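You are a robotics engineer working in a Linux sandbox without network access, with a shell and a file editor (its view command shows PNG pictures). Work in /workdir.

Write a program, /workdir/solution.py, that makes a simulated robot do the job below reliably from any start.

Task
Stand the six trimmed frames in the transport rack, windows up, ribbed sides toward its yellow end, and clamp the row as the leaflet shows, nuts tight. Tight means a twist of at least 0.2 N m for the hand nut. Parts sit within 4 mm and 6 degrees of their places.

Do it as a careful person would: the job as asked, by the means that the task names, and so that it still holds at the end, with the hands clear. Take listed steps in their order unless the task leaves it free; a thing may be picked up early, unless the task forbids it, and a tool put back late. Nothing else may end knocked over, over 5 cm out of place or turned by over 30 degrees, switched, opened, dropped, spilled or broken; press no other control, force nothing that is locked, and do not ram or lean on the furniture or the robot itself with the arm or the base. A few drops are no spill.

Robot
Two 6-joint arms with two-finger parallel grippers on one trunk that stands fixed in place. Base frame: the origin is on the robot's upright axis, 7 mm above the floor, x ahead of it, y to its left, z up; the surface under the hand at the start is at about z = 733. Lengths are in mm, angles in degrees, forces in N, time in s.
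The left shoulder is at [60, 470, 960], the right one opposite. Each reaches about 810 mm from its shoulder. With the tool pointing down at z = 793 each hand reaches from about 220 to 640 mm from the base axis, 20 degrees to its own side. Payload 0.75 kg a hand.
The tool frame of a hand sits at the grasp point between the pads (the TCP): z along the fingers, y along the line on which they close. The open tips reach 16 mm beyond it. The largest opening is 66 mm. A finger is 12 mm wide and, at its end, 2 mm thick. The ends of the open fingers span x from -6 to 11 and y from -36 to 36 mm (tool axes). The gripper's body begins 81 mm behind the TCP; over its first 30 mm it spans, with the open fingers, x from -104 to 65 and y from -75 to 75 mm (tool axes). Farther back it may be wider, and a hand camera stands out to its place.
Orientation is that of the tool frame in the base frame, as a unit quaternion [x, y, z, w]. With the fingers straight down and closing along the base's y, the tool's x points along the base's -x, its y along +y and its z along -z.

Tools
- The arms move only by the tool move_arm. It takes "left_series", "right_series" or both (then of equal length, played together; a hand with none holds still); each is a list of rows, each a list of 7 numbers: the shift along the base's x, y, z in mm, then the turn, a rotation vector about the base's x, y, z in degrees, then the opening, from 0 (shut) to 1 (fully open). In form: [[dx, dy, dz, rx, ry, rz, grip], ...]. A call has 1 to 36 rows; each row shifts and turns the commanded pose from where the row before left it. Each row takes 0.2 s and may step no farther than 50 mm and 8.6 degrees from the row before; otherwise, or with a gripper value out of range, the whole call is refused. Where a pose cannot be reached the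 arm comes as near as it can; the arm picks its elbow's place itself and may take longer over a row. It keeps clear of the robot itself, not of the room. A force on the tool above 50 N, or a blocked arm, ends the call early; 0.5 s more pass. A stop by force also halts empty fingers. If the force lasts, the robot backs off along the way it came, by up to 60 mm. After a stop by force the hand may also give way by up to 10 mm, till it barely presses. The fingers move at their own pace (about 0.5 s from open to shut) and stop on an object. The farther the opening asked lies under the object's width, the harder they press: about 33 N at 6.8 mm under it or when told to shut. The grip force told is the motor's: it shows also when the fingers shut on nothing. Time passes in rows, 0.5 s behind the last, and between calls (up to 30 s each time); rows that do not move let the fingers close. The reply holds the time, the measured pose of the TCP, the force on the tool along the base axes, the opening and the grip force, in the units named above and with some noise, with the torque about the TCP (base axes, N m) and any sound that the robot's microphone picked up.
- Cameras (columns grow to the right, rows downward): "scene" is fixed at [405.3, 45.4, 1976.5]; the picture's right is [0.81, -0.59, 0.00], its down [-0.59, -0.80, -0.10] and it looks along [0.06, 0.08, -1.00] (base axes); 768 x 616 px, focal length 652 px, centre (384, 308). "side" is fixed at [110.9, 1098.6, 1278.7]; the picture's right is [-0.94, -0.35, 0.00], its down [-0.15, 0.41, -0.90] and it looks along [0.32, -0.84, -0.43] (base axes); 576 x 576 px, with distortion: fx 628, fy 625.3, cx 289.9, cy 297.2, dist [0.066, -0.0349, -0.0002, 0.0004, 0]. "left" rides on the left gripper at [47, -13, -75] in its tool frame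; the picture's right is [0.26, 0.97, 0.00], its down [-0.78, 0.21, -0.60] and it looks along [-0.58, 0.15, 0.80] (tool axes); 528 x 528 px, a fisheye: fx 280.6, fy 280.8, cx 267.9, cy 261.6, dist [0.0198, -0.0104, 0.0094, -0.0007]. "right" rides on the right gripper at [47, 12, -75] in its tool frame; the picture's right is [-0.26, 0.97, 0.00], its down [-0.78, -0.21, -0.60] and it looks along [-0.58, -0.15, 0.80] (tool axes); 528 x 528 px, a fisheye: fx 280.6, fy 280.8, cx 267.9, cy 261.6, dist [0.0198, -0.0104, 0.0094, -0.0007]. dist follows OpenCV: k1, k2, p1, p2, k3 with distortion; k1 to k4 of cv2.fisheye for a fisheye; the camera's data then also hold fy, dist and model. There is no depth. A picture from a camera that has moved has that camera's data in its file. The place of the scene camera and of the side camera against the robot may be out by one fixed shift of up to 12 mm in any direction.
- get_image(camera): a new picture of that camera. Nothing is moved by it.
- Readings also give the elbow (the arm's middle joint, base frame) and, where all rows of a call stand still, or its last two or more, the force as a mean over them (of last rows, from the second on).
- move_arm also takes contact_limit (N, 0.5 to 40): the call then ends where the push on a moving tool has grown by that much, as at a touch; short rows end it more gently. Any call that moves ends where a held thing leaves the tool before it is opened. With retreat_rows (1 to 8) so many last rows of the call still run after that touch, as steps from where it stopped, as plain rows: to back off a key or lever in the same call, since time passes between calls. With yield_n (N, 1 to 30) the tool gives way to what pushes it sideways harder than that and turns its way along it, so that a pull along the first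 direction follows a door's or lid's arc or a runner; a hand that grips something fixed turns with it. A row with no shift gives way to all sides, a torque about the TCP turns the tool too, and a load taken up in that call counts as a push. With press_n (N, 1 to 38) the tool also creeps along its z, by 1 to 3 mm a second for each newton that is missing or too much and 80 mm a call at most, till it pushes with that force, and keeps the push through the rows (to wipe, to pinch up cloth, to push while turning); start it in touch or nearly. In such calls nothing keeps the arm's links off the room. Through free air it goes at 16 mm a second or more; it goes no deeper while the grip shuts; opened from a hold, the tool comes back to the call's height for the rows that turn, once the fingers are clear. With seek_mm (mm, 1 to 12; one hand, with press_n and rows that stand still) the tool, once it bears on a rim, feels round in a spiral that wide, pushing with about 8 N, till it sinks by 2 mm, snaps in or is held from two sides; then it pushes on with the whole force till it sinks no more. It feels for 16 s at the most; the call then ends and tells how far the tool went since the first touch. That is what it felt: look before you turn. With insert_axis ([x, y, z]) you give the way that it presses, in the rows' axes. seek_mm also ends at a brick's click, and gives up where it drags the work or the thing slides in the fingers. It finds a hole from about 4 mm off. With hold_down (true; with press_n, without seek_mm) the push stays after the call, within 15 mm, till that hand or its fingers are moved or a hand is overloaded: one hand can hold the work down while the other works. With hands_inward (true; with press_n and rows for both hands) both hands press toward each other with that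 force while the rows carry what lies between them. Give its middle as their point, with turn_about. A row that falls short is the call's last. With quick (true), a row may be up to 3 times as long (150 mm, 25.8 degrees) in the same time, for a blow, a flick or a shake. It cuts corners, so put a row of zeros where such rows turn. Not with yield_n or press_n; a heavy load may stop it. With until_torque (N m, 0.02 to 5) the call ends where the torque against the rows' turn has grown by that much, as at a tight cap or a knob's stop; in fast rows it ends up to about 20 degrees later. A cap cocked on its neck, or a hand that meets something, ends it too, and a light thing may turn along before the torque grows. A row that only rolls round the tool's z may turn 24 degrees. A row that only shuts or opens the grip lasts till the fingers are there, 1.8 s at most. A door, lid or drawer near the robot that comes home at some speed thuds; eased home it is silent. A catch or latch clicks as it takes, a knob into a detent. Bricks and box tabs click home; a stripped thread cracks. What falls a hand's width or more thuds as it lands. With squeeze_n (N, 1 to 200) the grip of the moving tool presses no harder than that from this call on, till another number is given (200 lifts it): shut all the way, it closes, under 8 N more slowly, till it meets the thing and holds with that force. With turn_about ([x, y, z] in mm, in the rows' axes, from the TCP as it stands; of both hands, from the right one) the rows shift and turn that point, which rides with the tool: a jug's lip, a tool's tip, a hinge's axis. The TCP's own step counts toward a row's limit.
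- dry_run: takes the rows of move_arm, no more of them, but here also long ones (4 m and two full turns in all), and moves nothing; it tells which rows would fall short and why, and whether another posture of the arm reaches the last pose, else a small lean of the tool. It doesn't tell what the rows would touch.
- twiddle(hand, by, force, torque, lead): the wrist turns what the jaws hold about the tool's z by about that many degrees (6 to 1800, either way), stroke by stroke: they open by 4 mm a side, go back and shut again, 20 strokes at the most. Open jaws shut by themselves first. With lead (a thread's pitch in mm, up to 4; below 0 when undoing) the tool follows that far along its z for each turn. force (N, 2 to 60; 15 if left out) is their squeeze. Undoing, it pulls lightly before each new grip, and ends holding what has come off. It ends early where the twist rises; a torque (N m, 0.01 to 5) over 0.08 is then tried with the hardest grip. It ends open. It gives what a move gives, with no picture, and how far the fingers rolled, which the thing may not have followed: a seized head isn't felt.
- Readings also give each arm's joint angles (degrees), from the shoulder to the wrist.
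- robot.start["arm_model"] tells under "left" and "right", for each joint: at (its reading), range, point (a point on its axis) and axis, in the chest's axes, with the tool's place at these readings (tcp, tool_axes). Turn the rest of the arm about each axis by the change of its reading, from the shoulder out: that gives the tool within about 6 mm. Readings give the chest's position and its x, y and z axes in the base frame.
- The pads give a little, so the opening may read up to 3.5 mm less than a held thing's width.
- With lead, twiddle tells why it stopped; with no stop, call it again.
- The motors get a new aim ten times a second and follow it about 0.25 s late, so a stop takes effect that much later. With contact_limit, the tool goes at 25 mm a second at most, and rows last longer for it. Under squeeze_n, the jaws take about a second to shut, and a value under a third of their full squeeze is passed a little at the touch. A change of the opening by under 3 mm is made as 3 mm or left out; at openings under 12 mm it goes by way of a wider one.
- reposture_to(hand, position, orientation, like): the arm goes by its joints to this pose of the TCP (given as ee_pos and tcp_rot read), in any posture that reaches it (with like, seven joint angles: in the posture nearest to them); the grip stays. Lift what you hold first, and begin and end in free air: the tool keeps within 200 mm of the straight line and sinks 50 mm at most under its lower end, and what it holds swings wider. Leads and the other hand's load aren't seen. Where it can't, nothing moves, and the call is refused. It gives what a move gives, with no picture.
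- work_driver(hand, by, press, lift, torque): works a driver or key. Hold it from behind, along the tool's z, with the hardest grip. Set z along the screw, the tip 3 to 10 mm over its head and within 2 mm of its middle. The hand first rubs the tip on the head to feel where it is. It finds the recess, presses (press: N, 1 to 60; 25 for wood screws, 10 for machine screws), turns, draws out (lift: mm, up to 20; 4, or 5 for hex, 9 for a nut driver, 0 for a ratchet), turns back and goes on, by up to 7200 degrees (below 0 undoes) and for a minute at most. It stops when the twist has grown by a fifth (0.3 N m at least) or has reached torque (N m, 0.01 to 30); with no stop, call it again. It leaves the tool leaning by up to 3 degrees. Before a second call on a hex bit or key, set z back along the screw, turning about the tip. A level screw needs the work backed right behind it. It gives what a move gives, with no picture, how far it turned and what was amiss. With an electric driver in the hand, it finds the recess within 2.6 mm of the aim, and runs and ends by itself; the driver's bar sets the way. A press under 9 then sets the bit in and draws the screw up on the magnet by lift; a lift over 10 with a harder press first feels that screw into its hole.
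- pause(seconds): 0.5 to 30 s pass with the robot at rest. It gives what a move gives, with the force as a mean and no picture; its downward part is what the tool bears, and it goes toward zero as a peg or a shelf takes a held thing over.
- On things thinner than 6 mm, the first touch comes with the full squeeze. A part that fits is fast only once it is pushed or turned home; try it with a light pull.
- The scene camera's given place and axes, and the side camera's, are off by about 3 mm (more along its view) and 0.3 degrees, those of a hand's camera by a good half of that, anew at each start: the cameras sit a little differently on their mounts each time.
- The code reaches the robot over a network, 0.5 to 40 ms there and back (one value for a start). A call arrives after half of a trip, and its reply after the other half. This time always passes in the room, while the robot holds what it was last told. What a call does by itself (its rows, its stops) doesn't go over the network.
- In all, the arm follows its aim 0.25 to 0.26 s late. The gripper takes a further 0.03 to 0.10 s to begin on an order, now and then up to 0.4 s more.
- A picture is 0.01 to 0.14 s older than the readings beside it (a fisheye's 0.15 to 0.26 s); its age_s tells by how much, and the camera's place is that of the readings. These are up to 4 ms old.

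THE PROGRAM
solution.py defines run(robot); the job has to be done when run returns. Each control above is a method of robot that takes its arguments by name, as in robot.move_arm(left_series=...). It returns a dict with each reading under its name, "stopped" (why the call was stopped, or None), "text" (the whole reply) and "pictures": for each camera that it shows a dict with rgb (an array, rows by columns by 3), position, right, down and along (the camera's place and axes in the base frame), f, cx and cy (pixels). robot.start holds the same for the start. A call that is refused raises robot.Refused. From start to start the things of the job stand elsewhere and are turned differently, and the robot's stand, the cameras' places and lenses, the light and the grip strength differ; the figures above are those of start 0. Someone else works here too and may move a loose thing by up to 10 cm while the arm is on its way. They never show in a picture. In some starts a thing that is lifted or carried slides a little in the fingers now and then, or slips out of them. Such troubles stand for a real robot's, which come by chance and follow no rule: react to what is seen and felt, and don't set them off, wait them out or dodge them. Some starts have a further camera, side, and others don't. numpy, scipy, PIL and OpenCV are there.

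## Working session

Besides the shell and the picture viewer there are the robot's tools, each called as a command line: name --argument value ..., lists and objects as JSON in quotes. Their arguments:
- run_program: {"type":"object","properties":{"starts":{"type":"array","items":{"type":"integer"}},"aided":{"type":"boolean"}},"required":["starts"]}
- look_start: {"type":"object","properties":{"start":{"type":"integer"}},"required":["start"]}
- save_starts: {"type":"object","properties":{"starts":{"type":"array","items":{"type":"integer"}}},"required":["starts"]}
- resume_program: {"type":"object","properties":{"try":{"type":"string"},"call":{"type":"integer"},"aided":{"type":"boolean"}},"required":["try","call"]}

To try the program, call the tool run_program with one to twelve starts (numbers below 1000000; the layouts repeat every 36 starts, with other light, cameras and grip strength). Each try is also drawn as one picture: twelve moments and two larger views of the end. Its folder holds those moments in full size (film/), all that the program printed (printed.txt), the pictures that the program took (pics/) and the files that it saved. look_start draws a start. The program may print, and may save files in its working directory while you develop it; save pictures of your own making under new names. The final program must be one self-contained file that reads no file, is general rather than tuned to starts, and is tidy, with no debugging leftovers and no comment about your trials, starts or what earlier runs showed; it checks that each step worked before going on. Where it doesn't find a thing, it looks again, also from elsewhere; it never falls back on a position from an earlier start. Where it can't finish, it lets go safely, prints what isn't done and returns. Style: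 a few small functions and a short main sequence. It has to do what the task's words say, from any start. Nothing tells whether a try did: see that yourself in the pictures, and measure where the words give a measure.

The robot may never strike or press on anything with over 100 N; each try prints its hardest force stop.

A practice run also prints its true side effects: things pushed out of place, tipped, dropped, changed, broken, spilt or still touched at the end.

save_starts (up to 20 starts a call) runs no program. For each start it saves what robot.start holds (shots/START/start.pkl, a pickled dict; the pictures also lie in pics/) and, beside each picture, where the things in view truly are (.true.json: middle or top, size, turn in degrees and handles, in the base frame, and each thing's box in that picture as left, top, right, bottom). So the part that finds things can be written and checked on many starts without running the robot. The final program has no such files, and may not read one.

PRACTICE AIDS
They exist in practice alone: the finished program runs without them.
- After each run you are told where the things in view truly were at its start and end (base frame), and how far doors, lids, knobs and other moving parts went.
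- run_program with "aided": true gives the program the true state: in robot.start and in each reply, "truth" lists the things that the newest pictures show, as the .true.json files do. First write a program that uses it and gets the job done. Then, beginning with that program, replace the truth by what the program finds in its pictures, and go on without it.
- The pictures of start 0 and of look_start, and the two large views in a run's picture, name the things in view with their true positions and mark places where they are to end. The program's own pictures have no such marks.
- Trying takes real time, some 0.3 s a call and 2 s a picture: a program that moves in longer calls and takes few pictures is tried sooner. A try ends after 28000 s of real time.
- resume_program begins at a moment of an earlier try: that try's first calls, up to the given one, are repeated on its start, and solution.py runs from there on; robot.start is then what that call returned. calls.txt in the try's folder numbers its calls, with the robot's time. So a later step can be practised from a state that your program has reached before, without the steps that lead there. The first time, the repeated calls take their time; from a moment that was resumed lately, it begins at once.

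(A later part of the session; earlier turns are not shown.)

```bash
cd /workdir && cat src/4_vision.py src/5_find.py
```

```text
# ---------------------------------------------------------------- what is believed, and pictures

JITTER, POOR_FIT, GOOD_FIT = np.array([.3, .3, .3, .08, .08, .08]), .37, .68


class World:
    """The robot, the things, and a Gaussian belief about everything that is not known exactly."""

    def __init__(self, robot):
        self.robot, self.things, self.colours, self.last_shot = robot, [], COLOURS.copy(), {}
        self.state, self.cov, self.setbacks = np.zeros(0), np.zeros((0, 0)), 0
        self.height = self.depends_on = self.unknowns([10])
        self.scene_error = self.unknowns([6, 6, 8, .3, .3, .3])
        self.jitters = [self.unknowns(JITTER) for _ in range(3)]
        self.arms = [Arm(self, "left"), Arm(self, "right")]
        self.pose_errors = [self.unknowns(np.zeros(6)) for _ in range(17)]
        self.first_cov = self.cov.copy()

    def unknowns(self, sigma):
        index = len(self.state) + np.arange(len(sigma))
        self.state, self.cov = np.pad(self.state, (0, len(sigma))), np.pad(self.cov, (0, len(sigma)))
        self.reset(index, sigma)
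        return index

    def reset(self, index, sigma):
        self.state[index] = self.cov[index] = self.cov[:, index] = 0
        self.loosen(index, sigma)

    def loosen(self, index, sigma):
        self.cov[index, index] += np.square(sigma) + 1e-8

    def frame(self, state):
        """The table top."""
        return pose((740 + state[..., self.height]) * Z)

    @property
    def table(self):
        return self.frame(self.state)

    @property
    def rack(self):
        return self.things[0]

    def all(self, kind):
        return [thing for thing in self.things if thing.kind == kind]

    def solids(self, without=None):
        fixed = [(SHAPES["table"], self.table), (SHAPES["platform"], pose())]
        return fixed + [(thing.shape, thing.pose) for thing in self.things if thing is not without]


class Thing:
    """A rigid thing that rests on the table or rides on the rack or in a hand."""

    def __init__(self, world, kind, M, sigma):
        self.world, self.kind, self.seat, self.found_at = world, kind, None, place_of(M)
        self.error = next(error for error in world.pose_errors if all(error is not t.error for t in world.things))
        self.put(M, world, sigma)
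        world.things.append(self)

    def put(self, M, carrier, sigma):
        self.carrier, self.local = carrier, inv(carrier.frame(self.world.state)) @ M
        self.freedom, self.depends_on = np.sign(sigma), np.r_[self.error, carrier.depends_on]
        self.pivot = place_of(self.local) * (carrier not in self.world.arms)
        self.shape = SHAPES["squashed pad" if self.kind == "pad" and carrier in self.world.arms else self.kind]
        self.world.reset(self.error, sigma)

    def doubt(self, shift, angle):
        self.world.loosen(self.error, self.freedom * np.repeat([shift, angle], 3))

    def frame(self, state):
        error = pose(self.pivot + state[..., self.error[:3]], state[..., self.error[3:]]) @ pose(-self.pivot)
        return self.carrier.frame(state) @ error @ self.local

    @property
    def pose(self):
        return self.frame(self.world.state)


class Shot:
    """A picture with its lens and the arms' postures."""

    def __init__(self, world, arm=None):
        name, at_rest = arm.name if arm else "scene", world.robot.pause(seconds=.5)
        for one in world.arms:
            one.note(at_rest)
        data = world.robot.get_image(camera=name)["pictures"][name]
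        self.world, self.arm, self.rgb = world, arm, cv2.GaussianBlur(np.float32(data["rgb"]), (0, 0), .7)
        self.focal, self.centre = np.array([data["f"], data.get("fy", data["f"])]), np.array([data["cx"], data["cy"]])
        self.bulge = [*data["dist"][::-1], 1] if arm else None
        self.told = pose(data["position"], spin_of(np.transpose([data["right"], data["down"], data["along"]])))
        self.postures = {one: (one.read, one.opening) for one in world.arms}
        self.jitter, world.last_shot[arm] = world.jitters[0], self
        self.clear = self.clear_view()

    def imagined(self, q):
        """What this hand's camera would take in from another posture."""
        view, arm = copy.copy(self), self.arm
        view.postures = {arm: (q - arm.offsets, 66), arm.other: (arm.other.read, arm.other.opening)}
        view.clear = view.clear_view()
        return view

    def distance(self, M):
        """From the hand's camera; the scene camera counts as near to everything."""
        return gap(self.pose, M)[0] if self.arm else 0

    def blurred(self, sigma):
        return cv2.GaussianBlur(self.rgb, (0, 0), sigma)

    def frame(self, state):
        if self.arm:
            error = state[..., self.arm.mount_error]
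            nominal = self.arm.fk(self.postures[self.arm][0] + state[..., self.arm.joint_error]) @ self.arm.mount
        else:
            error, nominal = state[..., self.world.scene_error], self.told
        error = error + state[..., self.jitter]
        return nominal @ pose(error[..., :3], error[..., 3:])

    @property
    def pose(self):
        return self.frame(self.world.state)

    def project(self, points):
        """Pixels of points in the camera's frame."""
        radius = np.hypot(points[..., 0], points[..., 1]) + 1e-9
        angle = np.arctan2(radius, points[..., 2]).clip(0, 1.5)
        size = angle * np.polyval(self.bulge, angle ** 2) if self.arm else np.tan(angle)
        return self.centre + self.focal * points[..., :2] * (size / radius)[..., None]

    def pixels(self, points):
        return self.project(apply(inv(self.pose), points))

    def clear_view(self):
        """1 where neither an arm nor the rim of the lens is in the way."""
        mask = np.full(self.rgb.shape[:2], not self.arm, np.uint8)
        cv2.circle(mask, self.centre.astype(int).tolist(), 295, 1, -1)
        to_camera = inv(self.pose)
        for arm, (read, opening) in self.postures.items():
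            for block in arm.blocks(read + arm.offsets, opening):
                local = apply(to_camera, block)
                local = local[(unit(local)[:, 2] > .4) & (local[:, 2] > 12)]
                if len(local):
                    cv2.fillConvexPoly(mask, cv2.convexHull(np.int32(self.project(local))), 0)
        return cv2.erode(mask, np.ones((11, 11)), borderValue=0)


def lookup(image, pixels):
    flat = np.float32(pixels).reshape(-1, 2)
    rows = np.pad(flat, ((0, 512 - len(flat) % 512), (0, 0))).reshape(-1, 512, 2)
    values = cv2.remap(image, rows, None, cv2.INTER_LINEAR).reshape(-1, *image.shape[2:])
    return values[:len(flat)].reshape(pixels.shape[:-1] + image.shape[2:])


def first_hit(solids, eye, points):
    """Depth and paint of what is seen from the eye toward each point."""
    rays = unit(points - eye)
    depth, paint = np.full(len(rays), 1e5), np.full(len(rays), WALL)
    for shape, M in solids:
        new_depth, new_paint = shape.hit((eye - place_of(M)) @ M[:3, :3], rays @ M[:3, :3])
        depth, paint = np.minimum(depth, new_depth), np.where(new_depth < depth, new_paint, paint)
    return depth, paint


def visible_edges(thing, eye, solids):
    """Edge points of a thing between two paints, neither a black face that mirrors: places, sideways steps, paints."""
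    M = thing.pose
    local_eye = (eye - place_of(M)) @ M[:3, :3]
    points, along = thing.shape.edges(local_eye, np.clip(norm(local_eye) / 55, 2, 7))
    distance = norm(points - local_eye, axis=1)
    aside = np.cross(along, unit(points - local_eye))
    steep, aside = norm(aside, axis=1) > .2, unit(aside) * (distance[:, None] / 280).clip(0, 2)
    probes = apply(M, np.vstack([points, points + aside, points - aside]))
    depth, paint = (v.reshape(3, -1) for v in first_hit(solids, eye, probes))
    mirrors = (paint[1:] == BLACK) & (depth[1:] < distance - 3 * norm(aside, axis=1))
    keep = steep & (depth[0] > distance - .5) & (paint[1] != paint[2]) & ~mirrors.any(0)
    return points[keep], aside[keep], paint[1:, keep]


class Outline:
    """The edges of one thing as one picture should show them; near edges are measured in larger pixels."""

    def __init__(self, shot, thing, solids):
        world, eye, self.shot, self.thing = shot.world, place_of(shot.pose), shot, thing
        self.points, aside, paints = visible_edges(thing, eye, solids)
        places = apply(thing.pose, np.array([self.points, self.points + aside]))
        (here, beside), (a, b) = shot.pixels(places), world.colours[paints]
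        self.contrast = unit(unit(a) - unit(b) + (a - b) / norm(a + b, axis=1, keepdims=True))
        self.normals = unit(beside - here) * (180 / norm(places[0] - eye, axis=1, keepdims=True)).clip(1, 3)
        self.shiny = (paints == STEEL).any(0)
        seen = np.flatnonzero((lookup(shot.clear, here) > 0) & (a != b).any(1))
        self.keep(np.sort(seen[np.unique(np.c_[here // 4, self.normals > 0][seen], axis=0, return_index=True)[1]]))
        camera = np.r_[shot.arm.joint_error, shot.arm.mount_error] if shot.arm else world.scene_error
        self.index = np.unique(np.r_[camera, thing.depends_on, shot.jitter])
        self.trust = 1 / (.5 + len(self.points) / 120)

    def keep(self, some):
        self.points, self.normals = self.points[some], self.normals[some]
        self.contrast, self.shiny = self.contrast[some], self.shiny[some]

    def pixels(self, state):
        return self.shot.project(apply(inv(self.shot.frame(state)) @ self.thing.frame(state), self.points))

    def slopes(self, state):
        """How far each edge moves across itself, in pixels, per unit of each unknown."""
        result = np.zeros((len(self.points), len(state)))
        moved = self.pixels(state + .01 * np.eye(len(state))[self.index]) - self.pixels(state)
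        result[:, self.index] = ((moved * self.normals).sum(2) / (self.normals ** 2).sum(1)).T / .01
        return result

    def strength(self, image, pixels, width):
        step = lookup(image, pixels + width * self.normals) - lookup(image, pixels - width * self.normals)
        return np.where(self.shiny, .6 * norm(step, axis=-1), (step * self.contrast).sum(-1))

    def match(self, reach):
        """For each edge point: how far off the picture's edge lies, and whether there is one."""
        shifts = np.arange(-reach - 1, reach + 1.1, .5)
        profile = self.strength(self.shot.rgb, self.pixels(self.shot.world.state) + shifts[:, None, None] * self.normals, 1)
        peaks = profile[2:-2] * (profile[2:-2] >= np.maximum(profile[1:-3], profile[3:-1]))
        best = (peaks * np.exp(-.5 * (shifts[2:-2, None] / reach) ** 2)).argmax(0) + 2
        before, peak, after = (profile[best + d, np.arange(len(best))] for d in (-2, 0, 2))
        return shifts[best] + np.clip(.5 * (after - before) / (2 * peak - before - after).clip(1e-6), -.5, .5), peaks.max(0) > 6

    def fitting(self):
        miss, found = self.match(4)
        return found & (abs(miss) < 1.3)


def outlines_of(shots, things):
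    solids = shots[0].world.solids()
    outlines = (Outline(shot, thing, solids) for shot in shots for thing in things)
    return [outline for outline in outlines if len(outline.points) >= 8]


def fitting_edges(shots, things):
    return np.concatenate([[], *[outline.fitting() for outline in outlines_of(shots, things)]])


def hunt(shots, things):
    """Shift the belief to where the things fit the blurred pictures best, by a narrowing random search."""
    world, outlines = shots[0].world, outlines_of(shots, things)
    if not outlines:
        return
    total, (variances, axes) = sum(len(o.points) for o in outlines), np.linalg.eigh(world.cov)
    for outline in outlines:
        outline.keep(slice(None, None, 1 + total // 300))
    root, slopes = axes * np.sqrt(variances.clip(0)), np.vstack([o.slopes(world.state) for o in outlines])
    _, sizes, ways = np.linalg.svd(slopes @ root / len(slopes) ** .5, full_matrices=False)
    root, spread = root @ ways[sizes > .2].T, norm(sizes)
    best, scale = np.zeros((1, root.shape[1])), 1.2
    while scale * spread > 1:
        blur, count = np.clip(scale * spread / 3, 1, 6), int(np.clip(250 * scale * spread, 500, 4000))
        draws = np.vstack([best, RNG.choice(best, count) + scale * RNG.normal(size=(count, root.shape[1]))])
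        strengths = [o.strength(o.shot.blurred(blur), o.pixels(world.state + draws @ root.T), blur) for o in outlines]
        cost = (.003 + .5 / total) * (draws ** 2).sum(1) - np.tanh(np.hstack(strengths) / 30).mean(1)
        best, scale = np.pad(draws[np.argsort(cost)[:10]], ((0, 3), (0, 0))), scale * .55
    world.state = world.state + root @ best[0]


def fit_edges(world, outlines, prior, reach):
    """One robust Kalman step from the prior; returns the covariance that goes with it."""
    if not outlines:
        world.state = prior
        return world.cov
    slopes = np.vstack([o.slopes(world.state) for o in outlines])
    miss, found = np.hstack([o.match(reach) for o in outlines])
    trust = found * np.concatenate([np.full(len(o.points), o.trust) for o in outlines])
    target, left = miss + slopes @ (world.state - prior), miss
    for _ in range(5):
        weighted = slopes.T * trust / (1 + (3 * left / reach) ** 2)
        cov = np.linalg.solve(np.eye(len(prior)) + world.cov @ (weighted @ slopes), world.cov)
        step = cov @ (weighted @ target)
        left = target - slopes @ step
    world.state = prior + step
    return (cov + cov.T) / 2


def absorb(shots, focus=()):
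    """Improve the belief by up to three pictures, after a search for the things in focus."""
    world = shots[0].world
    for shot, jitter in zip(shots, world.jitters):
        shot.jitter = jitter
        world.reset(jitter, JITTER)
    for thing in world.things:
        thing.doubt(.12, .04)
    prior = world.state.copy()
    hunt(shots, focus)
    fit_edges(world, outlines_of(shots, world.things), prior, 5)
    outlines = outlines_of(shots, world.things)
    for reach in (3, 2, 2):
        cov = fit_edges(world, outlines, prior, reach)
        outlines = [outline for outline in outlines if outline.fitting().mean() > POOR_FIT]
    world.cov = cov


def spot(shots, thing, doubts, least=POOR_FIT):
    """Absorb pictures, starting over with the next doubt about the thing until it fits; returns the fit, 0 to 1."""
    world, results = thing.world, []
    before, group = (world.state, world.cov), [one for one in world.things if thing in (one, one.carrier)]
    for attempt, doubt in enumerate(doubts):
        world.state, world.cov = map(np.copy, before)
        thing.doubt(*doubt)
        absorb(shots, group)
        fit = np.mean([.5, *fitting_edges(shots, group)])
        results.append((fit - .1 * attempt, fit, world.state, world.cov))
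        if fit > GOOD_FIT:
            break
    _, fit, *after = max(results, key=first)
    world.state, world.cov = after if fit > least else before
    return fit
# ---------------------------------------------------------------- finding the things

AWAY = np.array([-45., -20, 100, 0, 90, 0])
LOOKOUTS = [((330, 560), (330, 480), -60), ((470, 620), (470, 560), 0), ((490, 540), (490, 500), 40),
            ((470, 460), (470, 440), 80), ((490, 380), (490, 380), 120), ((470, 300), (470, 320), 60),
            ((320, 380), (330, 340), -40), ((330, 200), (460, 0), -100), ((400, 130), (460, 20), 0),
            ((520, 210), (540, 60), 120)]


def lookout(arm, eye, target, roll):
    """A posture in which the camera looks down on the table from above all things."""
    table, side = place_of(arm.world.table), np.array([1, -arm.side, 1])
    postures = aimed(arm, table + side * (*eye, 400) + RNG.normal(size=(400, 3)) * 8, table + side * (*target, 0))
    postures = sorted(postures[in_reach(postures)], key=lambda q: abs(q[5] - roll))
    high = (q for q in postures if all(np.vstack(arm.blocks(on_way, 66)[:-1])[:, 2].min() > table[2] + 290
                                       for on_way in np.linspace(arm.q, q, 10)[1:]))
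    return next(high, arm.q)


def survey(world):
    """Pictures of the whole table: by the scene camera, then by both hands as they sweep over it."""
    follow({arm: [np.r_[arm.q[0], AWAY[1:]], AWAY] for arm in world.arms}, 50)
    shots = [Shot(world)]
    for views in zip(LOOKOUTS, LOOKOUTS[::-1]):
        follow({arm: [lookout(arm, *view)] for arm, view in zip(world.arms, views)}, 60)
        for arm in world.arms:
            arm.learn()
            shots.append(Shot(world, arm))
    return shots


def paints_in(shot):
    """The paint of each pixel; WALL where the view is not clear."""
    def looks(rgb):
        return np.concatenate([6 * unit(rgb + 8), np.log(norm(rgb, axis=-1, keepdims=True) + 20)], -1)

    table = table_colour(shot)
    samples = np.vstack([table / 2, table, COLOURS[BLACK:STEEL]])
    return cKDTree(looks(samples)).query(looks(shot.rgb))[1].clip(TABLE) * shot.clear


def table_colour(shot):
    rgb = np.vstack([shot.rgb[::4, ::4].reshape(-1, 3), shot.world.colours[TABLE]])
    return np.median(rgb[(rgb[:, 0] < .7 * rgb[:, 1]) & (rgb[:, 1] > 45)], axis=0)


class Evidence:
    """For each cell of the space over the table, how well the pictures agree on each paint."""
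    LOW, CELL, COUNT = np.array([130, -720, 7]), np.array([5, 5, 14]), np.array([175, 295, 13])

    def __init__(self, shots):
        self.shots, self.world, self.table = shots, shots[0].world, shots[0].world.table
        self.cells = self.LOW + self.CELL * grid(*map(np.arange, self.COUNT))
        votes = np.zeros((len(self.cells), len(COLOURS)), np.float32)
        for shot in shots:
            paints = paints_in(shot)
            column, row = np.int32(shot.pixels(apply(self.table, self.cells)) + .5).clip(0, np.flip(paints.shape) - 1).T
            votes[np.arange(len(votes)), paints[row, column]] += 1
        share = votes / (votes[:, TABLE:].sum(1, keepdims=True) + .05 * len(shots))
        share[:, [BLACK, WHITE, GREY]] += share[:, [GREY, GREY, WHITE]] * [.3, .7, .7]
        self.value = share - np.minimum(4 * share[:, [TABLE]], 1) * (share + .3)
        bare = cv2.erode(np.uint8(share[:, TABLE].reshape(self.COUNT)[..., 0] > .5), None)
        patches = cv2.findContours(bare, cv2.RETR_EXTERNAL, cv2.CHAIN_APPROX_SIMPLE)[0]
        rim = np.vstack([patch[:, 0, ::-1] for patch in patches if cv2.contourArea(patch) > 1000])
        self.rim = self.LOW[:2] + self.CELL[:2] * rim

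    def vacant(self, ruled_out):
        """For each cell: is it over the work top, and neither over a known thing nor over a place that is ruled out?"""
        plan, top = np.zeros(self.COUNT[:2], np.uint8), np.vstack([self.rim, self.rim + (150, 0)])
        known = [apply(thing.pose, thing.shape.corners) for thing in self.world.things if thing.kind != "board"]
        for area in [top] + known + ruled_out:
            corners = np.int32((area[:, :2] - self.LOW[:2]) / self.CELL[:2] + .5)
            cv2.fillConvexPoly(plan, cv2.convexHull(corners[:, ::-1].copy()), int(area is top))
        return np.repeat(plan.ravel(), self.COUNT[2])[:, None]

    def index(self, points):
        steps = np.int32((points - self.LOW) / self.CELL + .5)
        return np.ravel_multi_index(np.moveaxis(steps, -1, 0), self.COUNT, mode="clip")

    def search(self, shape, rest, ruled_out):
        """Score and pose of the best place for a shape that rests this way: its paint inside it, not around it."""
        value, (pairs, paints) = np.where(self.vacant(ruled_out), self.value, -.3), self.probes(shape, rest)
        likely = (self.cells[:, 2] <= pairs[0, :, 2].max() + 1) * value[:, paints[0]].clip(0) ** 3 + 1e-9
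        poses = pose(RNG.choice(self.cells, 15000, p=likely / likely.sum()) * (1, 1, 0))
        anchors = RNG.choice(pairs[0, paints == paints[0]], len(poses))
        poses = (poses @ turn(Z, RNG.uniform(0, 360, len(poses))) @ pose(anchors * (-1, -1, 0)))[:, None]
        for used, kept in zip((18, 36, 60, 90, 120, 240, 360, 360, 360), (200, 80, 40, 20, 8, 4, 2, 1, 1)):
            inside, outside = (value[self.index(apply(poses, side[:used])), paints[:used]] for side in pairs)
            scores = (inside - outside / 2).mean(2)
            best = poses[np.arange(len(poses)), scores.argmax(1)][np.argsort(-scores.max(1))[:kept]]
            x, y, angle = RNG.normal(size=(3, kept, 30)) * RNG.random((3, kept, 30)) * (np.arange(30) > 0) * 120 / used ** .5
            angle = angle * 80 / np.ptp(shape.corners) + 180 * (np.arange(30) > 26)
            poses = best[:, None] @ pose(np.stack([x, y, 0 * x], -1), angle[..., None] * Z)
        return scores.max(), self.table @ best[0] @ rest

    def probes(self, shape, rest):
        """Pairs of points just inside and just outside the shape, as many across each of its axes, and their paints."""
        corners = apply(rest, shape.corners)
        points = RNG.uniform(corners.min(0), corners.max(0), (20000, 3))
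        points[:, 2] = self.cells[self.index(points), 2]
        inside, axes = apply(inv(rest), points), RNG.integers(3, size=len(points))
        outside = inside + np.eye(3)[axes] * RNG.choice([-12, 12], (len(points), 1))
        across = (shape.distance(inside) < 0) & (shape.distance(outside) > 1) & (apply(rest, outside)[:, 2] > 0)
        paints = shape.paint[(abs(inside[:, None] - shape.mid) - shape.half).max(2).argmin(1)]
        paints = np.where(paints == YELLOW, YELLOW, shape.paint[0])
        groups = [np.flatnonzero(across & (paints == paint) & (axes == axis))
                  for paint in np.unique(paints)[::-1] for axis in range(3)]
        some = np.transpose([np.resize(group, 360) for group in groups if len(group)]).ravel()
        return apply(rest, np.array([inside[some], outside[some]])), paints[some]


def resting(kind, tip=0, height=0):
    """The pose of a thing that is tipped about its x and rests over the table's origin."""
    return pose((height - apply(turn(X, tip), SHAPES[kind].corners)[:, 2].min()) * Z) @ turn(X, tip)


STOCK = {"rack": (1, [(0,)]), "leaflet": (1, [(60,)]), "pad": (2, [(0,)]), "bar": (1, [(0,)]),
         "frame": (6, [(90,), (0,)]), "board": (1, [(0,)]), "tube": (2, [(0, 10), (90,)]), "nut": (2, [(0,)])}
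ON_TABLE, TURNED_ROUND = np.array([2, 2, 0, 0, 0, 1]), pose(-14 * Z, 180 * Y)


def nearest(shots, M):
    return sorted(shots, key=lambda shot: shot.distance(M))


def leeway(M):
    """How a loose thing may differ from a pose: in all ways unless it lies level."""
    return ON_TABLE + (abs(M[2, :3]).max() < 1 - 1e-9)


def lookalikes(thing):
    """A standing frame has much the same outline when it faces the other way."""
    return [thing.pose] + [thing.pose @ TURNED_ROUND] * int(thing.kind == "frame" and thing.pose[2, 1] > .9)


def try_out(shots, kind, M):
    """Fit a thing to the edges near a pose; returns by how many points the fitting edges lead, their share, the pose."""
    world = shots[0].world
    before, world.cov = (world.state.copy(), world.cov), world.cov / 1000
    thing = Thing(world, kind, M, 4 * leeway(M))
    near = nearest(shots, M)[:10]
    hunt(near, [thing])
    fitting = fitting_edges(near, [thing])
    M = world.things.pop().pose
    world.state, world.cov = before
    return (fitting - .4).sum(), fitting.sum() / (len(fitting) + 30), M


def pick_out(evidence, kind, guesses=()):
    """Add the most convincing thing of this kind to the world, if there is one."""
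    shape, tried = SHAPES[kind], [try_out(evidence.shots, kind, M) for M in guesses]
    while len(tried) < 5 and max(tried, key=first, default=(0, 0))[1] < .6 - .05 * len(tried):
        ruled_out = [apply(M, shape.corners) for _, share, M in tried[len(guesses):] if share < .2]
        score, M = max((evidence.search(shape, resting(kind, *way), ruled_out) for way in STOCK[kind][1]), key=first)
        tried.append(try_out(evidence.shots, kind, M) if score > .16 else (-np.inf, 0, M))
    _, share, M = max(tried, key=first)
    if share > .3:
        Thing(evidence.world, kind, M, 4 * leeway(M))


def refit(world, shots):
    for thing in world.things:
        if not thing.seat:
            thing.doubt(6, 2)
    for shot in nearest(shots, world.rack.pose):
        absorb([shot])


def complete(evidence, kinds, seats=()):
    for kind in kinds:
        for _ in range(STOCK[kind][0] - len(evidence.world.all(kind))):
            pick_out(evidence, kind, [evidence.world.rack.pose @ seat.local for seat in seats if seat.kind == kind])


def find_things(world, shots, kinds, seats=()):
    """Confirm each loose thing where it was, or else find it anew, and add missing ones, which may be in these seats."""
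    evidence = Evidence(shots)
    world.area = Delaunay(evidence.rim)
    for _ in range(2):
        for thing in [thing for thing in world.things[1:] if not thing.seat]:
            world.things.remove(thing)
            pick_out(evidence, thing.kind, lookalikes(thing))
        complete(evidence, kinds, seats)


def get_bearings(world, shots):
    """Calibrate the arms from scratch, first by what the scene camera shows, then by the brighter things."""
    world.things, world.state, world.cov = [], 0 * world.state, world.first_cov.copy()
    world.colours[TABLE] = table_colour(shots[0])
    complete(Evidence(shots[:1]), ["rack", "leaflet", "bar", "pad", "board", "nut"])
    if not world.all("rack"):
        raise Trouble("the rack is not to be seen")
    spot(shots[:1], world.rack, [(10, 3)] * 3)
    for arm in world.arms:
        own = [shot for shot in nearest(shots, world.rack.pose) if shot.arm is arm]
        hunt(own, world.things)
        for shot in own:
            absorb([shot])
    find_things(world, shots, [kind for kind in STOCK if kind != "frame"])
    world.cov = world.first_cov.copy()
```

```bash
cd /workdir && cat src/6_paths.py src/7_grasps.py src/hook.py src/exp3.py
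```

```text
# ---------------------------------------------------------------- free space, paths and views

SPARE, BACK_OFF, DOUBTS = 6, pose(-45 * Z), [(1, 1), (4, 4), (10, 10)]


class Space:
    """The room that an arm has, as it is believed now; the other arm may be thought of in another posture."""

    def __init__(self, arm, without=None, other=None):
        self.arm, self.solids = arm, arm.world.solids(without or arm.held)
        corners = np.array([apply(M, shape.corners) for shape, M in self.solids])
        self.low, self.high = corners.min(1) - 45, corners.max(1) + 45
        self.other = cKDTree(np.vstack(arm.other.blocks(arm.other.q if other is None else other, 40)))
        carrying = arm.held and not without
        self.load = apply(inv(arm.tool) @ arm.held.pose, arm.held.shape.points) if carrying else np.zeros((0, 3))

    def distances(self, points, table=True):
        """How far each point is from all things, 45 mm at most."""
        least = np.full(len(points), 45.)
        about = ((points.max(0, initial=-1e9) > self.low) & (points.min(0, initial=1e9) < self.high)).all(1)
        about[0] &= table
        for (shape, M), low, high in itertools.compress(zip(self.solids, self.low, self.high), about):
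            near = ((points > low) & (points < high)).all(1)
            if near.any():
                least[near] = np.minimum(least[near], shape.distance((points[near] - place_of(M)) @ M[:3, :3]))
        return least

    def clearance(self, q, opening=None):
        """The least distance of the arm and its load from anything; all but the fingertips get a margin."""
        blocks = self.arm.blocks(q, opening or self.arm.opening)
        tips = np.vstack(blocks[:4] + [apply(self.arm.fk(q), self.load)])
        points = np.vstack([tips] + blocks[4:])
        to_things = self.distances(points) - 4.5 * (np.arange(len(points)) >= len(tips))
        return min(to_things.min(), self.other.query(points[::3], distance_upper_bound=60)[0].min() - 20)

    def admits(self, q):
        return in_reach(q, slack=4) and self.clearance(q) > -5

    def room(self, tool, width, slack=0):
        """The clearance of the open hand as it goes to a grasp and back."""
        least = np.inf
        for q in self.arm.ik(line(tool @ BACK_OFF @ pose(-22 * Z), tool, 3))[::-1]:
            if least > 0:
                least = min(least, self.clearance(q, width + SPARE) - .5 + slack)
        return least


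def route(arm, goal):
    """Joint angles to pass through on a free way to the goal, found by growing a tree from each end."""
    space, ends = Space(arm), np.array([arm.q, goal])
    tight, places = np.array([space.clearance(q) - 1 for q in ends]), place_of(arm.fk(ends))

    def free(a, b, need=0):
        """Whether a leg gives things a wide berth; near the ends it may be narrower, the more so in need."""
        share, length = 0, abs(b - a) @ [11, 11, 8, 5, 6, 3] + 1e-6
        while share < 1:
            q = a + share * (b - a)
            away, clearance = (norm(places - place_of(arm.fk(q)), axis=1) - need / 4).clip(0), space.clearance(q)
            if clearance < min(30, *(np.minimum(tight, 3000 / (100 + need)) + .15 * away)):
                return False
            share += max(8, clearance) / length
        return True

    def shortened(path):
        last = next(k for k in range(len(path) - 1, 0, -1) if k == 1 or free(path[0], path[k]))
        return [path[last]] + (shortened(path[last:]) if last < len(path) - 1 else [])

    if not space.admits(goal):
        raise Trouble(f"the {arm.name} arm has no room at its goal")
    if free(*ends):
        return [goal]
    trees = [[ends[0]]], [[goal]]
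    for attempt in range(1500):
        mine, theirs = trees[attempt % 2], trees[1 - attempt % 2]
        branch = mine[int(len(mine) * RNG.random() ** .6)]
        M, size = arm.fk(branch[-1]), RNG.uniform(15, 130)
        way = Z * RNG.uniform(0, 2) + (unit(arm.shoulder - place_of(M)) + RNG.normal(size=3)) * RNG.random() ** 2
        q = arm.ik(pose(size * unit(way)) @ M) + RNG.normal(size=6) * size / 8 * (RNG.random() < attempt / 600)
        if in_reach(q, slack=2) and free(q, branch[-1], attempt):
            mine.append(branch + [q])
            partner = min(theirs, key=lambda path: norm(path[-1] - q) * RNG.random() / len(path))
            if free(partner[-1], q, attempt):
                path = mine[-1] + partner[::-1]
                return shortened(path[::-1] if attempt % 2 else path)
    raise Trouble(f"the {arm.name} arm finds no free way")


def travel(arm, goal):
    """Go to a posture on a free way, easing in and out of each leg."""
    if abs(goal - arm.q).max() > 1:
        for q in route(arm, goal):
            pace = 40 if arm.held else 90
            phase = np.linspace(0, np.pi, 3 + int(1.6 * norm((q - arm.q) * LEVERS) / pace))[1:, None]
            follow({arm: arm.q + (q - arm.q) * (1 - np.cos(phase)) / 2}, pace)
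        arm.learn()


def aimed(arm, eyes, point):
    """Postures, rolled at random, in which the camera sees the point past the fingers from these places."""
    x, y, z = unit(point - eyes).T
    sight = pose(eyes) @ turn(Z, np.degrees(np.arctan2(y, x))) @ turn(Y, np.degrees(np.arccos(z)))
    return arm.ik(sight @ turn(Z, RNG.uniform(0, 360, len(eyes))) @ turn(X, -22) @ inv(arm.mount))


def knowledge(view, thing):
    """The information that a view gives about the thing's pose."""
    outline = Outline(view, thing, thing.world.solids())
    slopes = outline.slopes(thing.world.state)[:, thing.error] * thing.freedom
    return slopes.T @ slopes * outline.trust


def viewpoints(arm, point, eyes):
    """Some free postures that look at the point, near ones first, and not from the side of these eyes."""
    sights = unit(RNG.normal(size=(3000, 3)) + .4 * Z)
    distance = RNG.uniform(150, 480, len(sights))
    postures, space = aimed(arm, point + sights * distance[:, None], point), Space(arm)
    effort = distance + norm(postures - arm.q, axis=1) / 3 - 70 * RNG.gumbel(size=len(sights))
    effort += sum(4000 * (sights @ unit(eye - point) - .7).clip(0) for eye in eyes)
    usable = in_reach(postures) & (sights[:, 2] > .1)
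    free = (q for q in postures[usable][np.argsort(effort[usable])] if space.clearance(q, 66) > 32)
    return list(itertools.islice(free, 16)) or [arm.q]


def best_view(thing, point, taken):
    """The free arm and the posture whose picture, with those taken, would leave least doubt about the thing's corners."""
    world, known = thing.world, sum((knowledge(shot, thing) for shot in taken), np.eye(6))
    slopes = apply(thing.frame(world.state + np.eye(len(world.state))[thing.error]) - thing.pose, thing.shape.corners)
    slopes = slopes.reshape(6, -1) * thing.freedom[:, None]

    def cost(arm, q):
        doubt = np.trace(slopes.T @ inv(known + knowledge(world.last_shot[arm].imagined(q), thing)) @ slopes)
        return np.log(doubt) + norm(q - arm.q) / 800

    views = [(cost(arm, q), arm, q) for arm in world.arms if not arm.held
             for q in viewpoints(arm, point, [place_of(shot.pose) for shot in taken])]
    return min(views, key=first)[1:]


def pictures_of(thing, point=None):
    """Two pictures of a thing by free hands, and one by the hand that holds it."""
    world, shots = thing.world, []
    for _ in range(2):
        arm, q = best_view(thing, apply(thing.pose, thing.shape.corners).mean(0) if point is None else point, shots)
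        travel(arm, q)
        arm.grip(66)
        shots.append(Shot(world, arm))
    return shots + [Shot(world, arm) for arm in world.arms if arm.held]


def confirm(*things, point=None):
    """Find the things in close pictures of the last one, from new places if need be."""
    for _ in range(3):
        shots = pictures_of(things[-1], point)
        if all(spot(shots, thing, DOUBTS) > .5 for thing in things):
            return
    raise Trouble(f"a {things[-1].kind} is not where it should be")


def glance(arm, thing):
    """Whether the thing is where it should be, as seen by this hand from where it is."""
    return spot([Shot(arm.world, arm)], thing, [(.3, .3)], GOOD_FIT) > GOOD_FIT


def check_load(arm):
    if not glance(arm, arm.held):
        confirm(arm.held)


# ---------------------------------------------------------------- grasps and stopovers

def grasps(point, closing, approach, width, tilts, cost=0, leans=(0,)):
    """Tool poses in a thing's frame, tilted about the closing line, with their widths and costs."""
    base = pose(point, spin_of(np.transpose([np.cross(closing, approach), closing, approach])))
    return [(base @ turn(X, lean) @ turn(Y, tilt) @ pose(-9 * Z, roll * Z), width, cost + (tilt / 70) ** 2 + abs(lean) / 12)
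            for tilt, lean, roll in itertools.product(tilts, leans, (0, 180))]


def fitting(kind, *families):
    """Those grasps in which the open hand is clear of the thing itself."""
    body, distance = np.vstack(PALM + [apply(mount, CAMERA) for mount in MOUNTS.values()]), SHAPES[kind].distance
    good = [(M, width, cost) for M, width, cost in itertools.chain(*families) if distance(apply(M, body)).min() > 6
            and distance(apply(M, np.vstack(fingers(width + SPARE) + fingers(width + 2 * SPARE)))).min() > 1.5]
    return [np.array(column) for column in zip(*good)]


SWEEP = range(-60, 61, 10)
GRASPS = {
    "frame": fitting("frame", *[grasps((x, y, -10), Z, -Y, 16, SWEEP, abs(x) / 40 + (y - 62) / 10)
                                for x in (-35, 0, 25) for y in (57, 67)],
                     *[grasps((x, 68, -s * 3 - 10), Y, s * Z, 14.5, SWEEP, 1 + abs(x) / 60)
                       for x in (-35, 0, 25) for s in (-1, 1)],
                     *[grasps((x, 30, s * -6 - 6), X, s * Z, 13, SWEEP, 3) for x in (-81.5, 81.5) for s in (-1, 1)],
                     grasps((0, 68, -5), Y, -Z, 19, range(-40, 41, 20), 3, (-20, -12, 12, 20)),
                     grasps((0, -74, 16), Y, -Z, 4, range(-30, 31, 15), 4, (-12, -6, 0, 6, 12))),
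    "pad": fitting("pad", grasps((0, 0, 33), X, -Z, 18, SWEEP), grasps((0, 80, 37), X, -unit(Y + Z), 18, range(-30, 31, 5)),
                   *[grasps((0, y, 37), X, -Z, 18, range(-12, 13, 4)) for y in (34, 40, 46, 52)]),
    "tube": fitting("tube", *[grasps(z * Z, Y, -Z, 20, range(0, 91, 10), (68 - z) / 100) for z in (68, 40, 0)]),
    "bar": fitting("bar", *[grasps((x, 0, 3), Y, -Z, 30, range(-45, 46, 5), x / 12) for x in (0, 9, 18)],
                   *[grasps((x, 0, 3 + lean / 3.5), Y, -Z, 30 + lean / 6, range(-20, 21, 10), 2, (-lean, lean))
                     for x in (0, 12) for lean in (7, 14, 20)]),
    "nut": fitting("nut", grasps(2.5 * Z, Y, -Z, 30, range(0, 71, 5))),
}
ROUND = turn(Z, np.arange(0, 360, 15))
SYMMETRIES = {"frame": pose()[None], "pad": pose(spin=180 * np.array([0 * X, X, Y, Z])), "bar": turn(Z, [0, 180]),
              "tube": np.vstack([ROUND, ROUND @ turn(X, 180)]), "nut": ROUND}


def strain(q, slack=0):
    """The cost of a set of postures that the arm has to glide between: a stretched arm is less exact."""
    cost = 15 / (q[..., 2] - 18).clip(1) + (q[..., 1] / 66) ** 16 + (q[..., 3] / 200) ** 2 + (q[..., 5] / 190) ** 6
    return np.where(in_reach(q, slack) & (abs(q - q[0]).max(-1) < 100), cost, np.inf).max(0)


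Hold = collections.namedtuple("Hold", "cost arm grasp width slack slant", defaults=[0, None])


def holds_at(thing, M, *also, only=None):
    """For each arm and kind of grasp, or only for a hold that it has, the best hold on the thing at M that also
    reaches the further poses."""
    tools, widths, costs = (only.grasp[None], [only.width], [0]) if only else GRASPS[thing.kind]
    ways, holds, slack = SYMMETRIES[thing.kind] @ tools[:, None], {}, only.slack if only else 0
    needed = np.array([M @ ways @ BACK_OFF] + [place @ ways for place in (M, *also)])
    for arm in [only.arm] if only else thing.world.arms:
        space, whims = Space(arm, thing, AWAY), RNG.random(len(tools)) * thing.world.setbacks / 3
        for k, strains in enumerate(strain(arm.ik(needed), slack)):
            for way in np.argsort(strains)[:np.isfinite(strains).sum()]:
                room = space.room(M @ ways[k, way], widths[k], slack)
                if room > 0:
                    hold = Hold(strains[way] + costs[k] / 2 + 4 / (room + 1) + whims[k], arm, ways[k, way], widths[k])
                    holds[arm, k] = min(holds.get((arm, k), hold), hold, key=first)
                if room > 3:
                    break
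    return holds


def raised(M, height):
    return pose(height * Z) @ M


def in_shadow(world, M, start):
    """Whether a place is abreast of the rack, and so far beyond its middle or farther."""
    x, y, _ = np.moveaxis(place_of(inv(world.rack.pose) @ M), -1, 0)
    return (abs(x) < 240) & (y * np.sign(world.rack.pose[0, 1]) > start)


def over_table(thing, poses, margin):
    """Those poses that keep the thing so far inside the table's edges."""
    corners = thing.shape.corners + margin * np.sign(thing.shape.corners)
    return poses[(thing.world.area.find_simplex(apply(poses, corners)[..., :2]) >= 0).all(1)]


def stopovers(thing, count):
    """Poses in which the thing rests on free table."""
    poses = pose(RNG.uniform((200, -600, 0), (720, 650, 0), (count, 3)), np.outer(RNG.uniform(0, 360, count), Z))
    ways = RNG.choice([resting(thing.kind, tip * (thing.kind == "frame")) for tip in (0, 90)], count)
    poses, space = over_table(thing, thing.world.table @ poses @ ways, 8), Space(thing.world.arms[0], thing)
    for point in thing.shape.surface(45):
        poses = poses[space.distances(apply(poses, point[None])[:, 0], table=False) > 22]
    return poses


def meeting_places(thing, count):
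    """Poses in the air between the arms, well over the table."""
    poses = pose(RNG.uniform((300, -150, 200), (580, 150, 380), (count, 3)), RNG.normal(size=(count, 3)) * 10)
    ways = turn(Z, RNG.uniform(0, 360, count)) @ turn(X, RNG.uniform(0, 180 if thing.kind == "frame" else 360, count))
    return over_table(thing, thing.world.table @ poses @ ways, 30)


def draw_holds(thing, holds, poses):
    """Draw holds for these poses, cheap ones more often; of those that may work: which pose, cost, hold, tool pose."""
    arm, costs = holds[0].arm, np.array([hold.cost for hold in holds])
    which = np.repeat(np.arange(len(poses)), 1 + 6000 // (len(poses) + 10))
    drawn = RNG.choice(len(holds), len(which), p=np.exp(-costs) / np.exp(-costs).sum())
    tools = poses[which] @ RNG.choice(SYMMETRIES[thing.kind], len(which)) @ np.array([hold.grasp for hold in holds])[drawn]
    cost = costs[drawn] + strain(arm.ik(np.array([tools, tools @ BACK_OFF, raised(tools, 45)])))
    some, space, room = np.flatnonzero(np.isfinite(cost)), Space(arm, thing), np.full(len(cost), 45.)
    for point in RNG.choice(np.vstack(PALM + fingers(40)[4:]), 60):
        room[some] = np.minimum(room[some], space.distances(apply(tools[some], point[None])[:, 0]))
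        some = some[room[some] > 6]
    return which[some], cost[some] + 10 / room[some], [holds[k] for k in drawn[some]], tools[some]


Exchange = collections.namedtuple("Exchange", "cost old new pose in_air")


def exchanges_by(thing, takes, leaves, in_air):
    """Changes from one of these holds of an arm to one of those, in the air or by way of the table, the cheapest first."""
    poses = meeting_places(thing, 15000) if in_air else stopovers(thing, 15000)
    which, cost, olds, old_tools = draw_holds(thing, takes, poses)
    cost += 0 if in_air else 1.5 + in_shadow(thing.world, poses[which], -160)
    pairs, more, news, new_tools = draw_holds(thing, leaves, poses[which])
    apart = norm(place_of((old_tools[pairs] - new_tools) @ pose(-40 * Z)), axis=1)
    cost = cost[pairs] + more + in_air * (110 / (apart + 1)) ** 3
    for k in np.argsort(cost)[np.unique(np.int32(np.geomspace(1, len(cost) + 1.5, 300)))[:-1] - 1]:
        (old, old_tool), (new, new_tool) = ends = (olds[pairs[k]], old_tools[pairs[k]]), (news[k], new_tools[k])
        rooms = (Space(hold.arm, thing, other.arm.ik(its_tool) if in_air else AWAY).room(tool, hold.width, hold.slack)
                 for (hold, tool), (other, its_tool) in (ends, ends[::-1]))
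        if all(room > 10 * in_air for room in rooms):
            M = old_tool @ inv(old.grasp)
            if not in_air or Space(old.arm, thing).distances(apply(M, thing.shape.points)).min() > 25:
                yield Exchange(cost[k], old, new._replace(grasp=inv(M) @ new_tool), M, in_air)


def exchanges(thing, takes, leaves, count=1, ways=(False, True)):
    """So many exchanges of each sort, the cheapest first."""
    found = []
    for giver, taker, in_air in itertools.product(thing.world.arms, thing.world.arms, ways):
        old, new = [hold for hold in takes if hold.arm is giver], [hold for hold in leaves if hold.arm is taker]
        if old and new and not (in_air and (giver is taker or thing.kind in ("bar", "nut"))):
            found += itertools.islice(exchanges_by(thing, old, new, in_air), count)
    return sorted(found, key=first)


def any_holds(thing):
    return [Hold(cost / 4, arm, grasp, width) for arm in thing.world.arms for grasp, width, cost in zip(*GRASPS[thing.kind])]


def next_exchanges(thing, hold, leaves):
    """The beginnings of the shortest chains of up to three exchanges that lead from a hold to one of those."""
    for _ in range(3):
        swaps = exchanges(thing, [hold], leaves) or exchanges(thing, [hold], leaves)
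        if swaps:
            return swaps
        leaves = [swap.old._replace(cost=swap.cost) for swap in exchanges(thing, any_holds(thing), leaves, 30)]
    return []


import zlib, pickle, time, os, traceback
np.set_printoptions(suppress=True,precision=2,linewidth=200)
NAMES={'transport rack':('rack',(0,0,-95)),'trimmed frame':('frame',(7,0,0)),'foam pad':('pad',(0,0,0)),'spacer tube':('tube',(0,0,0)),'hold-down bar':('bar',(0,0,0)),'hand nut':('nut',(0,0,0)),'peg board':('board',(0,0,-20)),'leaflet':('leaflet',(0,-23.7,0.7))}
class Dev: n=0; calls=0; truth=[]; all={}; t0=time.time(); time=0; rt=0; reply=None; f=None; save=True; tries=0; files={}
def log(*a):
    if Dev.f is None: Dev.f=open('log.txt','w')
    print('[%d %.0fs %.0f/%.0f]'%(Dev.calls,Dev.time,Dev.rt,time.time()-Dev.t0),*a,file=Dev.f,flush=True)
def true_pose(t):
    k,o=NAMES[t['name']]; M=pose(t['centre'])@turn(Z,t.get('yaw',0))@turn(X,t.get('tilt',0))@pose(o)
    return k,(M@turn(X,60) if k=='leaflet' else M)
class Proxy:
    def __init__(s,r): s.r=r; s.start=r.start; s.Refused=r.Refused; s.see(r.start)
    def see(s,r):
        if r.get('truth') and r.get('pictures'):
            Dev.truth=[t for t in r['truth'] if t['name'] in NAMES and abs(t['centre'][1])<750]
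            for t in Dev.truth: Dev.all[t['name'],tuple(t['centre'])]=t
    def __getattr__(s,n):
        f=getattr(s.r,n)
        def g(**k):
            t=time.time(); r=f(**k); Dev.rt+=time.time()-t; Dev.calls+=1; Dev.time=r.get('time',Dev.time); s.see(r)
            if n!='get_image': Dev.reply=r
            extra={k:v for k,v in r.items() if not k.startswith(('left','right','chest')) and k not in('time','text','pictures','truth') and v}
            if set(extra)-{'stops so far'}: log('REPLY',{k:v for k,v in extra.items() if not k.startswith('stopped in')})
            return r
        return g
def rack_truth():
    R=[t for t in Dev.truth if 'rack' in t['name']]
    if R: Dev.rack=R[-1]
    return getattr(Dev,'rack',None)
def terr(thing):
    if not rack_truth(): return None
    R=true_pose(Dev.rack)[1]; D=R@inv(thing.world.rack.pose) if thing.kind!='rack' else pose(); E=D@thing.pose
    c=[(norm(place_of(M-E)),i,M,t) for i,t in enumerate(Dev.truth) for k,M in [true_pose(t)] if k==thing.kind]
    if not c or min(c)[0]>60: return None
    _,_,M,t=min(c); M=min(M@SYMMETRIES.get(thing.kind,pose()[None]),key=lambda M:gap(M,E)[1]); s=spin_of(E@inv(M))
    if thing.kind in('tube','nut'): s=s-M[:3,2]*(s@M[:3,2])
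    return np.r_[(place_of(E@inv(pose(NAMES[t['name']][1])))-t['centre'])@R[:3,:3],s@R[:3,:3]].round(1)
def picture(shot):
    im=cv2.resize((255*(shot.rgb[:,:,::-1]/255)**.7).astype(np.uint8),None,fx=2,fy=2,interpolation=cv2.INTER_CUBIC)
    for o in outlines_of([shot],shot.world.things):
        for p,ok in zip(o.pixels(shot.world.state),o.fitting()):
            x,y=np.round((p+.5)*2-1).astype(int); im[y-1:y+2,x-1:x+2]=(0,255,255) if ok else (255,0,255) if o.thing.kind=='nut' else (0,0,255)
    m=cv2.resize(shot.clear,None,fx=2,fy=2); im[cv2.morphologyEx(m,cv2.MORPH_GRADIENT,np.ones((2,2)))>0]=(255,128,0)
    return im[:1056,:1056] if shot.arm else cv2.resize(im,(1316,1056))
def draw(shots,name): cv2.imwrite(name+'.jpg',np.hstack([picture(s) for s in shots]),[1,88])
_absorb=absorb; _spot=spot
def absorb(shots,focus=()):
    _absorb(shots,focus); Dev.tries+=1
def spot(shots,thing,doubts,*least):
    Dev.n+=1; name='v%04d_%d'%(Dev.calls,Dev.n%10); w=thing.world; b=thing.pose; Dev.tries=0; rack_truth()
    who=[f.name for f in traceback.extract_stack()[:-1] if f.name in('examine','approach','take','insert','sits','carry','turn_nut','withdraw','look_around')][-1:]
    if Dev.save and Dev.truth:
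        r=w.robot; w.robot=None; pickle.dump(dump((w,shots,thing,doubts,Dev.truth,Dev.rack,who)),open(name+'.rec','wb')); w.robot=r
    fit=_spot(shots,thing,doubts,*least)
    if Dev.save and fit<.6 and not Dev.truth: draw(shots,name)
    log('  ',name,*who,''.join(s.arm.name[0] if s.arm else 's' for s in shots),thing.kind,'%.2f'%fit+'+'*(Dev.tries-1),'moved %.1f %.1f'%gap(b,thing.pose),'err',terr(thing))
    return fit
def checkpoint(world,tag=''):
    r=world.robot; world.robot=None; pickle.dump(dump(world),open('ck%d.pkl'%Dev.calls,'wb')); world.robot=r; log('CHECKPOINT',tag)
import io
class Pk(pickle.Pickler):
    def persistent_id(s,o):
        if isinstance(o,Shape): return 'SHAPES[%r]'%[k for k,v in SHAPES.items() if v is o][0]
        if isinstance(o,np.ndarray) and o.size>200000:
            f=os.path.abspath('im%08x.png'%zlib.crc32(o))
            if not os.path.exists(f): cv2.imwrite(f,np.uint8(o.round()))
            return 'cv2.imread(%r,-1).astype(%r)'%(f,str(o.dtype))
        if isinstance(o,Seat): return 'SEATS[%d]'%[k for k,v in enumerate(SEATS) if v is o][0]
        return o.__name__ if isinstance(o,type) and globals().get(o.__name__) is o and o.__module__==__name__ else None
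class Un(pickle.Unpickler):
    def persistent_load(s,n): return eval(n)
def dump(o): b=io.BytesIO(); Pk(b).dump(o); return b.getvalue()
def undump(f):
    o=Un(io.BytesIO(pickle.load(open(f,'rb')))).load()
    for t in getattr(o,'things',()): t.__dict__.setdefault('found_at',t.pivot)
    return o
import resource
def hd(h,M=None):
    T=h.grasp if M is None else M@h.grasp
    return '%s at%s z%s y%s c%.1f'%(h.arm.name,place_of(h.grasp@pose(9*Z)).round(),T[:3,2].round(1),T[:3,1].round(1),h.cost)
def wrap(name,before=None,after=None):
    f=globals()[name]
    def g(*a,**k):
        if before: before(*a,**k)
        r=f(*a,**k)
        if after: after(r,*a,**k)
        return r
    globals()[name]=g
def rel(thing):
    R=[t for t in Dev.all.values() if 'rack' in t['name']]
    c=[(norm(place_of(M-thing.pose)),i,M,t) for i,t in enumerate(Dev.truth) for k,M in [true_pose(t)] if k==thing.kind]
    R=[t for t in Dev.truth if 'rack' in t['name']] or R
    if R and c: return place_of(inv(true_pose(R[-1])[1])@min(c)[2]).round(1),min(c)[3].get('tilt',0),round(min(c)[3].get('yaw',0)-R[-1]['yaw'],1)
wrap('fill',lambda w,s:checkpoint(w,(s.kind,s.local[0,3].item())),lambda r,w,s:log('FILLED',s.kind,'cpu %d'%time.process_time(),'mem',resource.getrusage(0).ru_maxrss//1000))
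wrap('tighten',lambda n:checkpoint(n.world,'tighten'),lambda r,n:log('TIGHT'))
wrap('take',lambda t,h:log('TAKE',t.kind,place_of(t.pose).round(),hd(h,t.pose),h.arm.ik(t.pose@h.grasp).round()),lambda r,t,h:log('  taken open',h.arm.opening,'off',place_of(inv(h.grasp)@h.arm.grasp).round(1),spin_of(inv(h.grasp)@h.arm.grasp).round(1)))
wrap('next_exchanges',None,lambda rs,*a,**k:log('EXCHANGE',*[('air' if r.in_air else 'table',round(float(r.cost),1),place_of(r.pose).round().tolist(),hd(r.old,r.pose),hd(r.new,r.pose)) for r in rs[:1]]))
wrap('insert',lambda a,d,l:log('INSERT',a.name,a.ik(a.world.rack.pose@l@a.grasp).round()))
wrap('poke',None,lambda r,a,M,d:log('  poke %.1f'%r,(place_of(a.held.pose-M)@a.world.rack.pose[:3,:3])[:2].round(1)))
wrap('sits',None,lambda r,t,s,*a:log('  sits',r,place_of(inv(t.world.rack.pose)@t.pose).round(1),'true',*(rel(t) or ())))
wrap('turn_nut',None,lambda r,a,n,s,*k:log('  stroke',len(s),len(r)<(len(s)-1)//2,'z %.1f'%(inv(n.world.rack.pose)@n.pose)[2,3],*(rel(n) or ()),'T',*['%d'%(100*x) for x in r]))
wrap('withdraw',lambda a:log('WITHDRAW',a.name,a.held and a.held.kind))
def found(r,w):
    Dev.truth=list(Dev.all.values()); log('FOUND',*['%s%s'%(t.kind[:2],'?' if terr(t) is None else '%d/%d'%(norm(terr(t)[:3]),norm(terr(t)[3:])*(t.kind in('frame','rack')))) for t in w.things])
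wrap('look_around',None,found)
wrap('survey',lambda w:(Dev.all.clear(),checkpoint(w,'survey')))
wrap('thread_takes',None,lambda r,a:log('  thread',r,'rise %.1f'%(a.tool-Dev.before)[2,3]))
wrap('glide',lambda a,*k:setattr(Dev,'before',a.tool))
wrap('rub',lambda a,M:log('  rub'))
wrap('try_out',None,lambda r,s,k,M:len(s)<4 and k=='frame' and log('   try %.0f %.2f'%r[:2]))
wrap('slide_rack',lambda w,y:log('SLIDE',y,rack_truth() and Dev.rack['centre']),lambda r,w,y:log('SLID',rack_truth() and (Dev.rack['centre'],Dev.rack['yaw'])))
wrap('rake',lambda t:log('RAKE'))
def late(*a,**k):
    if Dev.time>4800: raise RuntimeError('late')
wrap('play',late)
def limit(w):
    Dev.looks=getattr(Dev,'looks',0)+1
    if Dev.looks>int(open('/workdir/dev/looks.txt').read()): raise RuntimeError('too many troubles')
wrap('look_around',limit)
def _ti(s,*a): Exception.__init__(s,*a); log('TROUBLE',*a,'@',*[f.name for f in traceback.extract_stack()[:-1] if f.name in globals() and f.name!='run'][-5:])
Trouble.__init__=_ti
_run=run; _World=World
def run(robot):
  global look_around
  try:
    cv2.setNumThreads(1); robot=Proxy(robot)
    if robot.start['time']>0:
        f=open('/workdir/dev/resume.txt').read().strip(); w=undump(f); w.robot=robot; Dev.calls=int(f.split('ck')[-1][:-4])
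        _World.__new__=staticmethod(lambda c,*a:w if a else object.__new__(c)); _World.__init__=lambda s,r:None
        for a in w.arms: a.note(robot.start)
        if w.things and not os.path.exists('/workdir/dev/resume_look'):
            la=look_around
            def look_around(w): globals()['look_around']=la
    _run(robot)
  except RuntimeError: pass
  except Exception: log(traceback.format_exc()); print(traceback.format_exc()[-500:])
  log('END cpu %d'%time.process_time())
```

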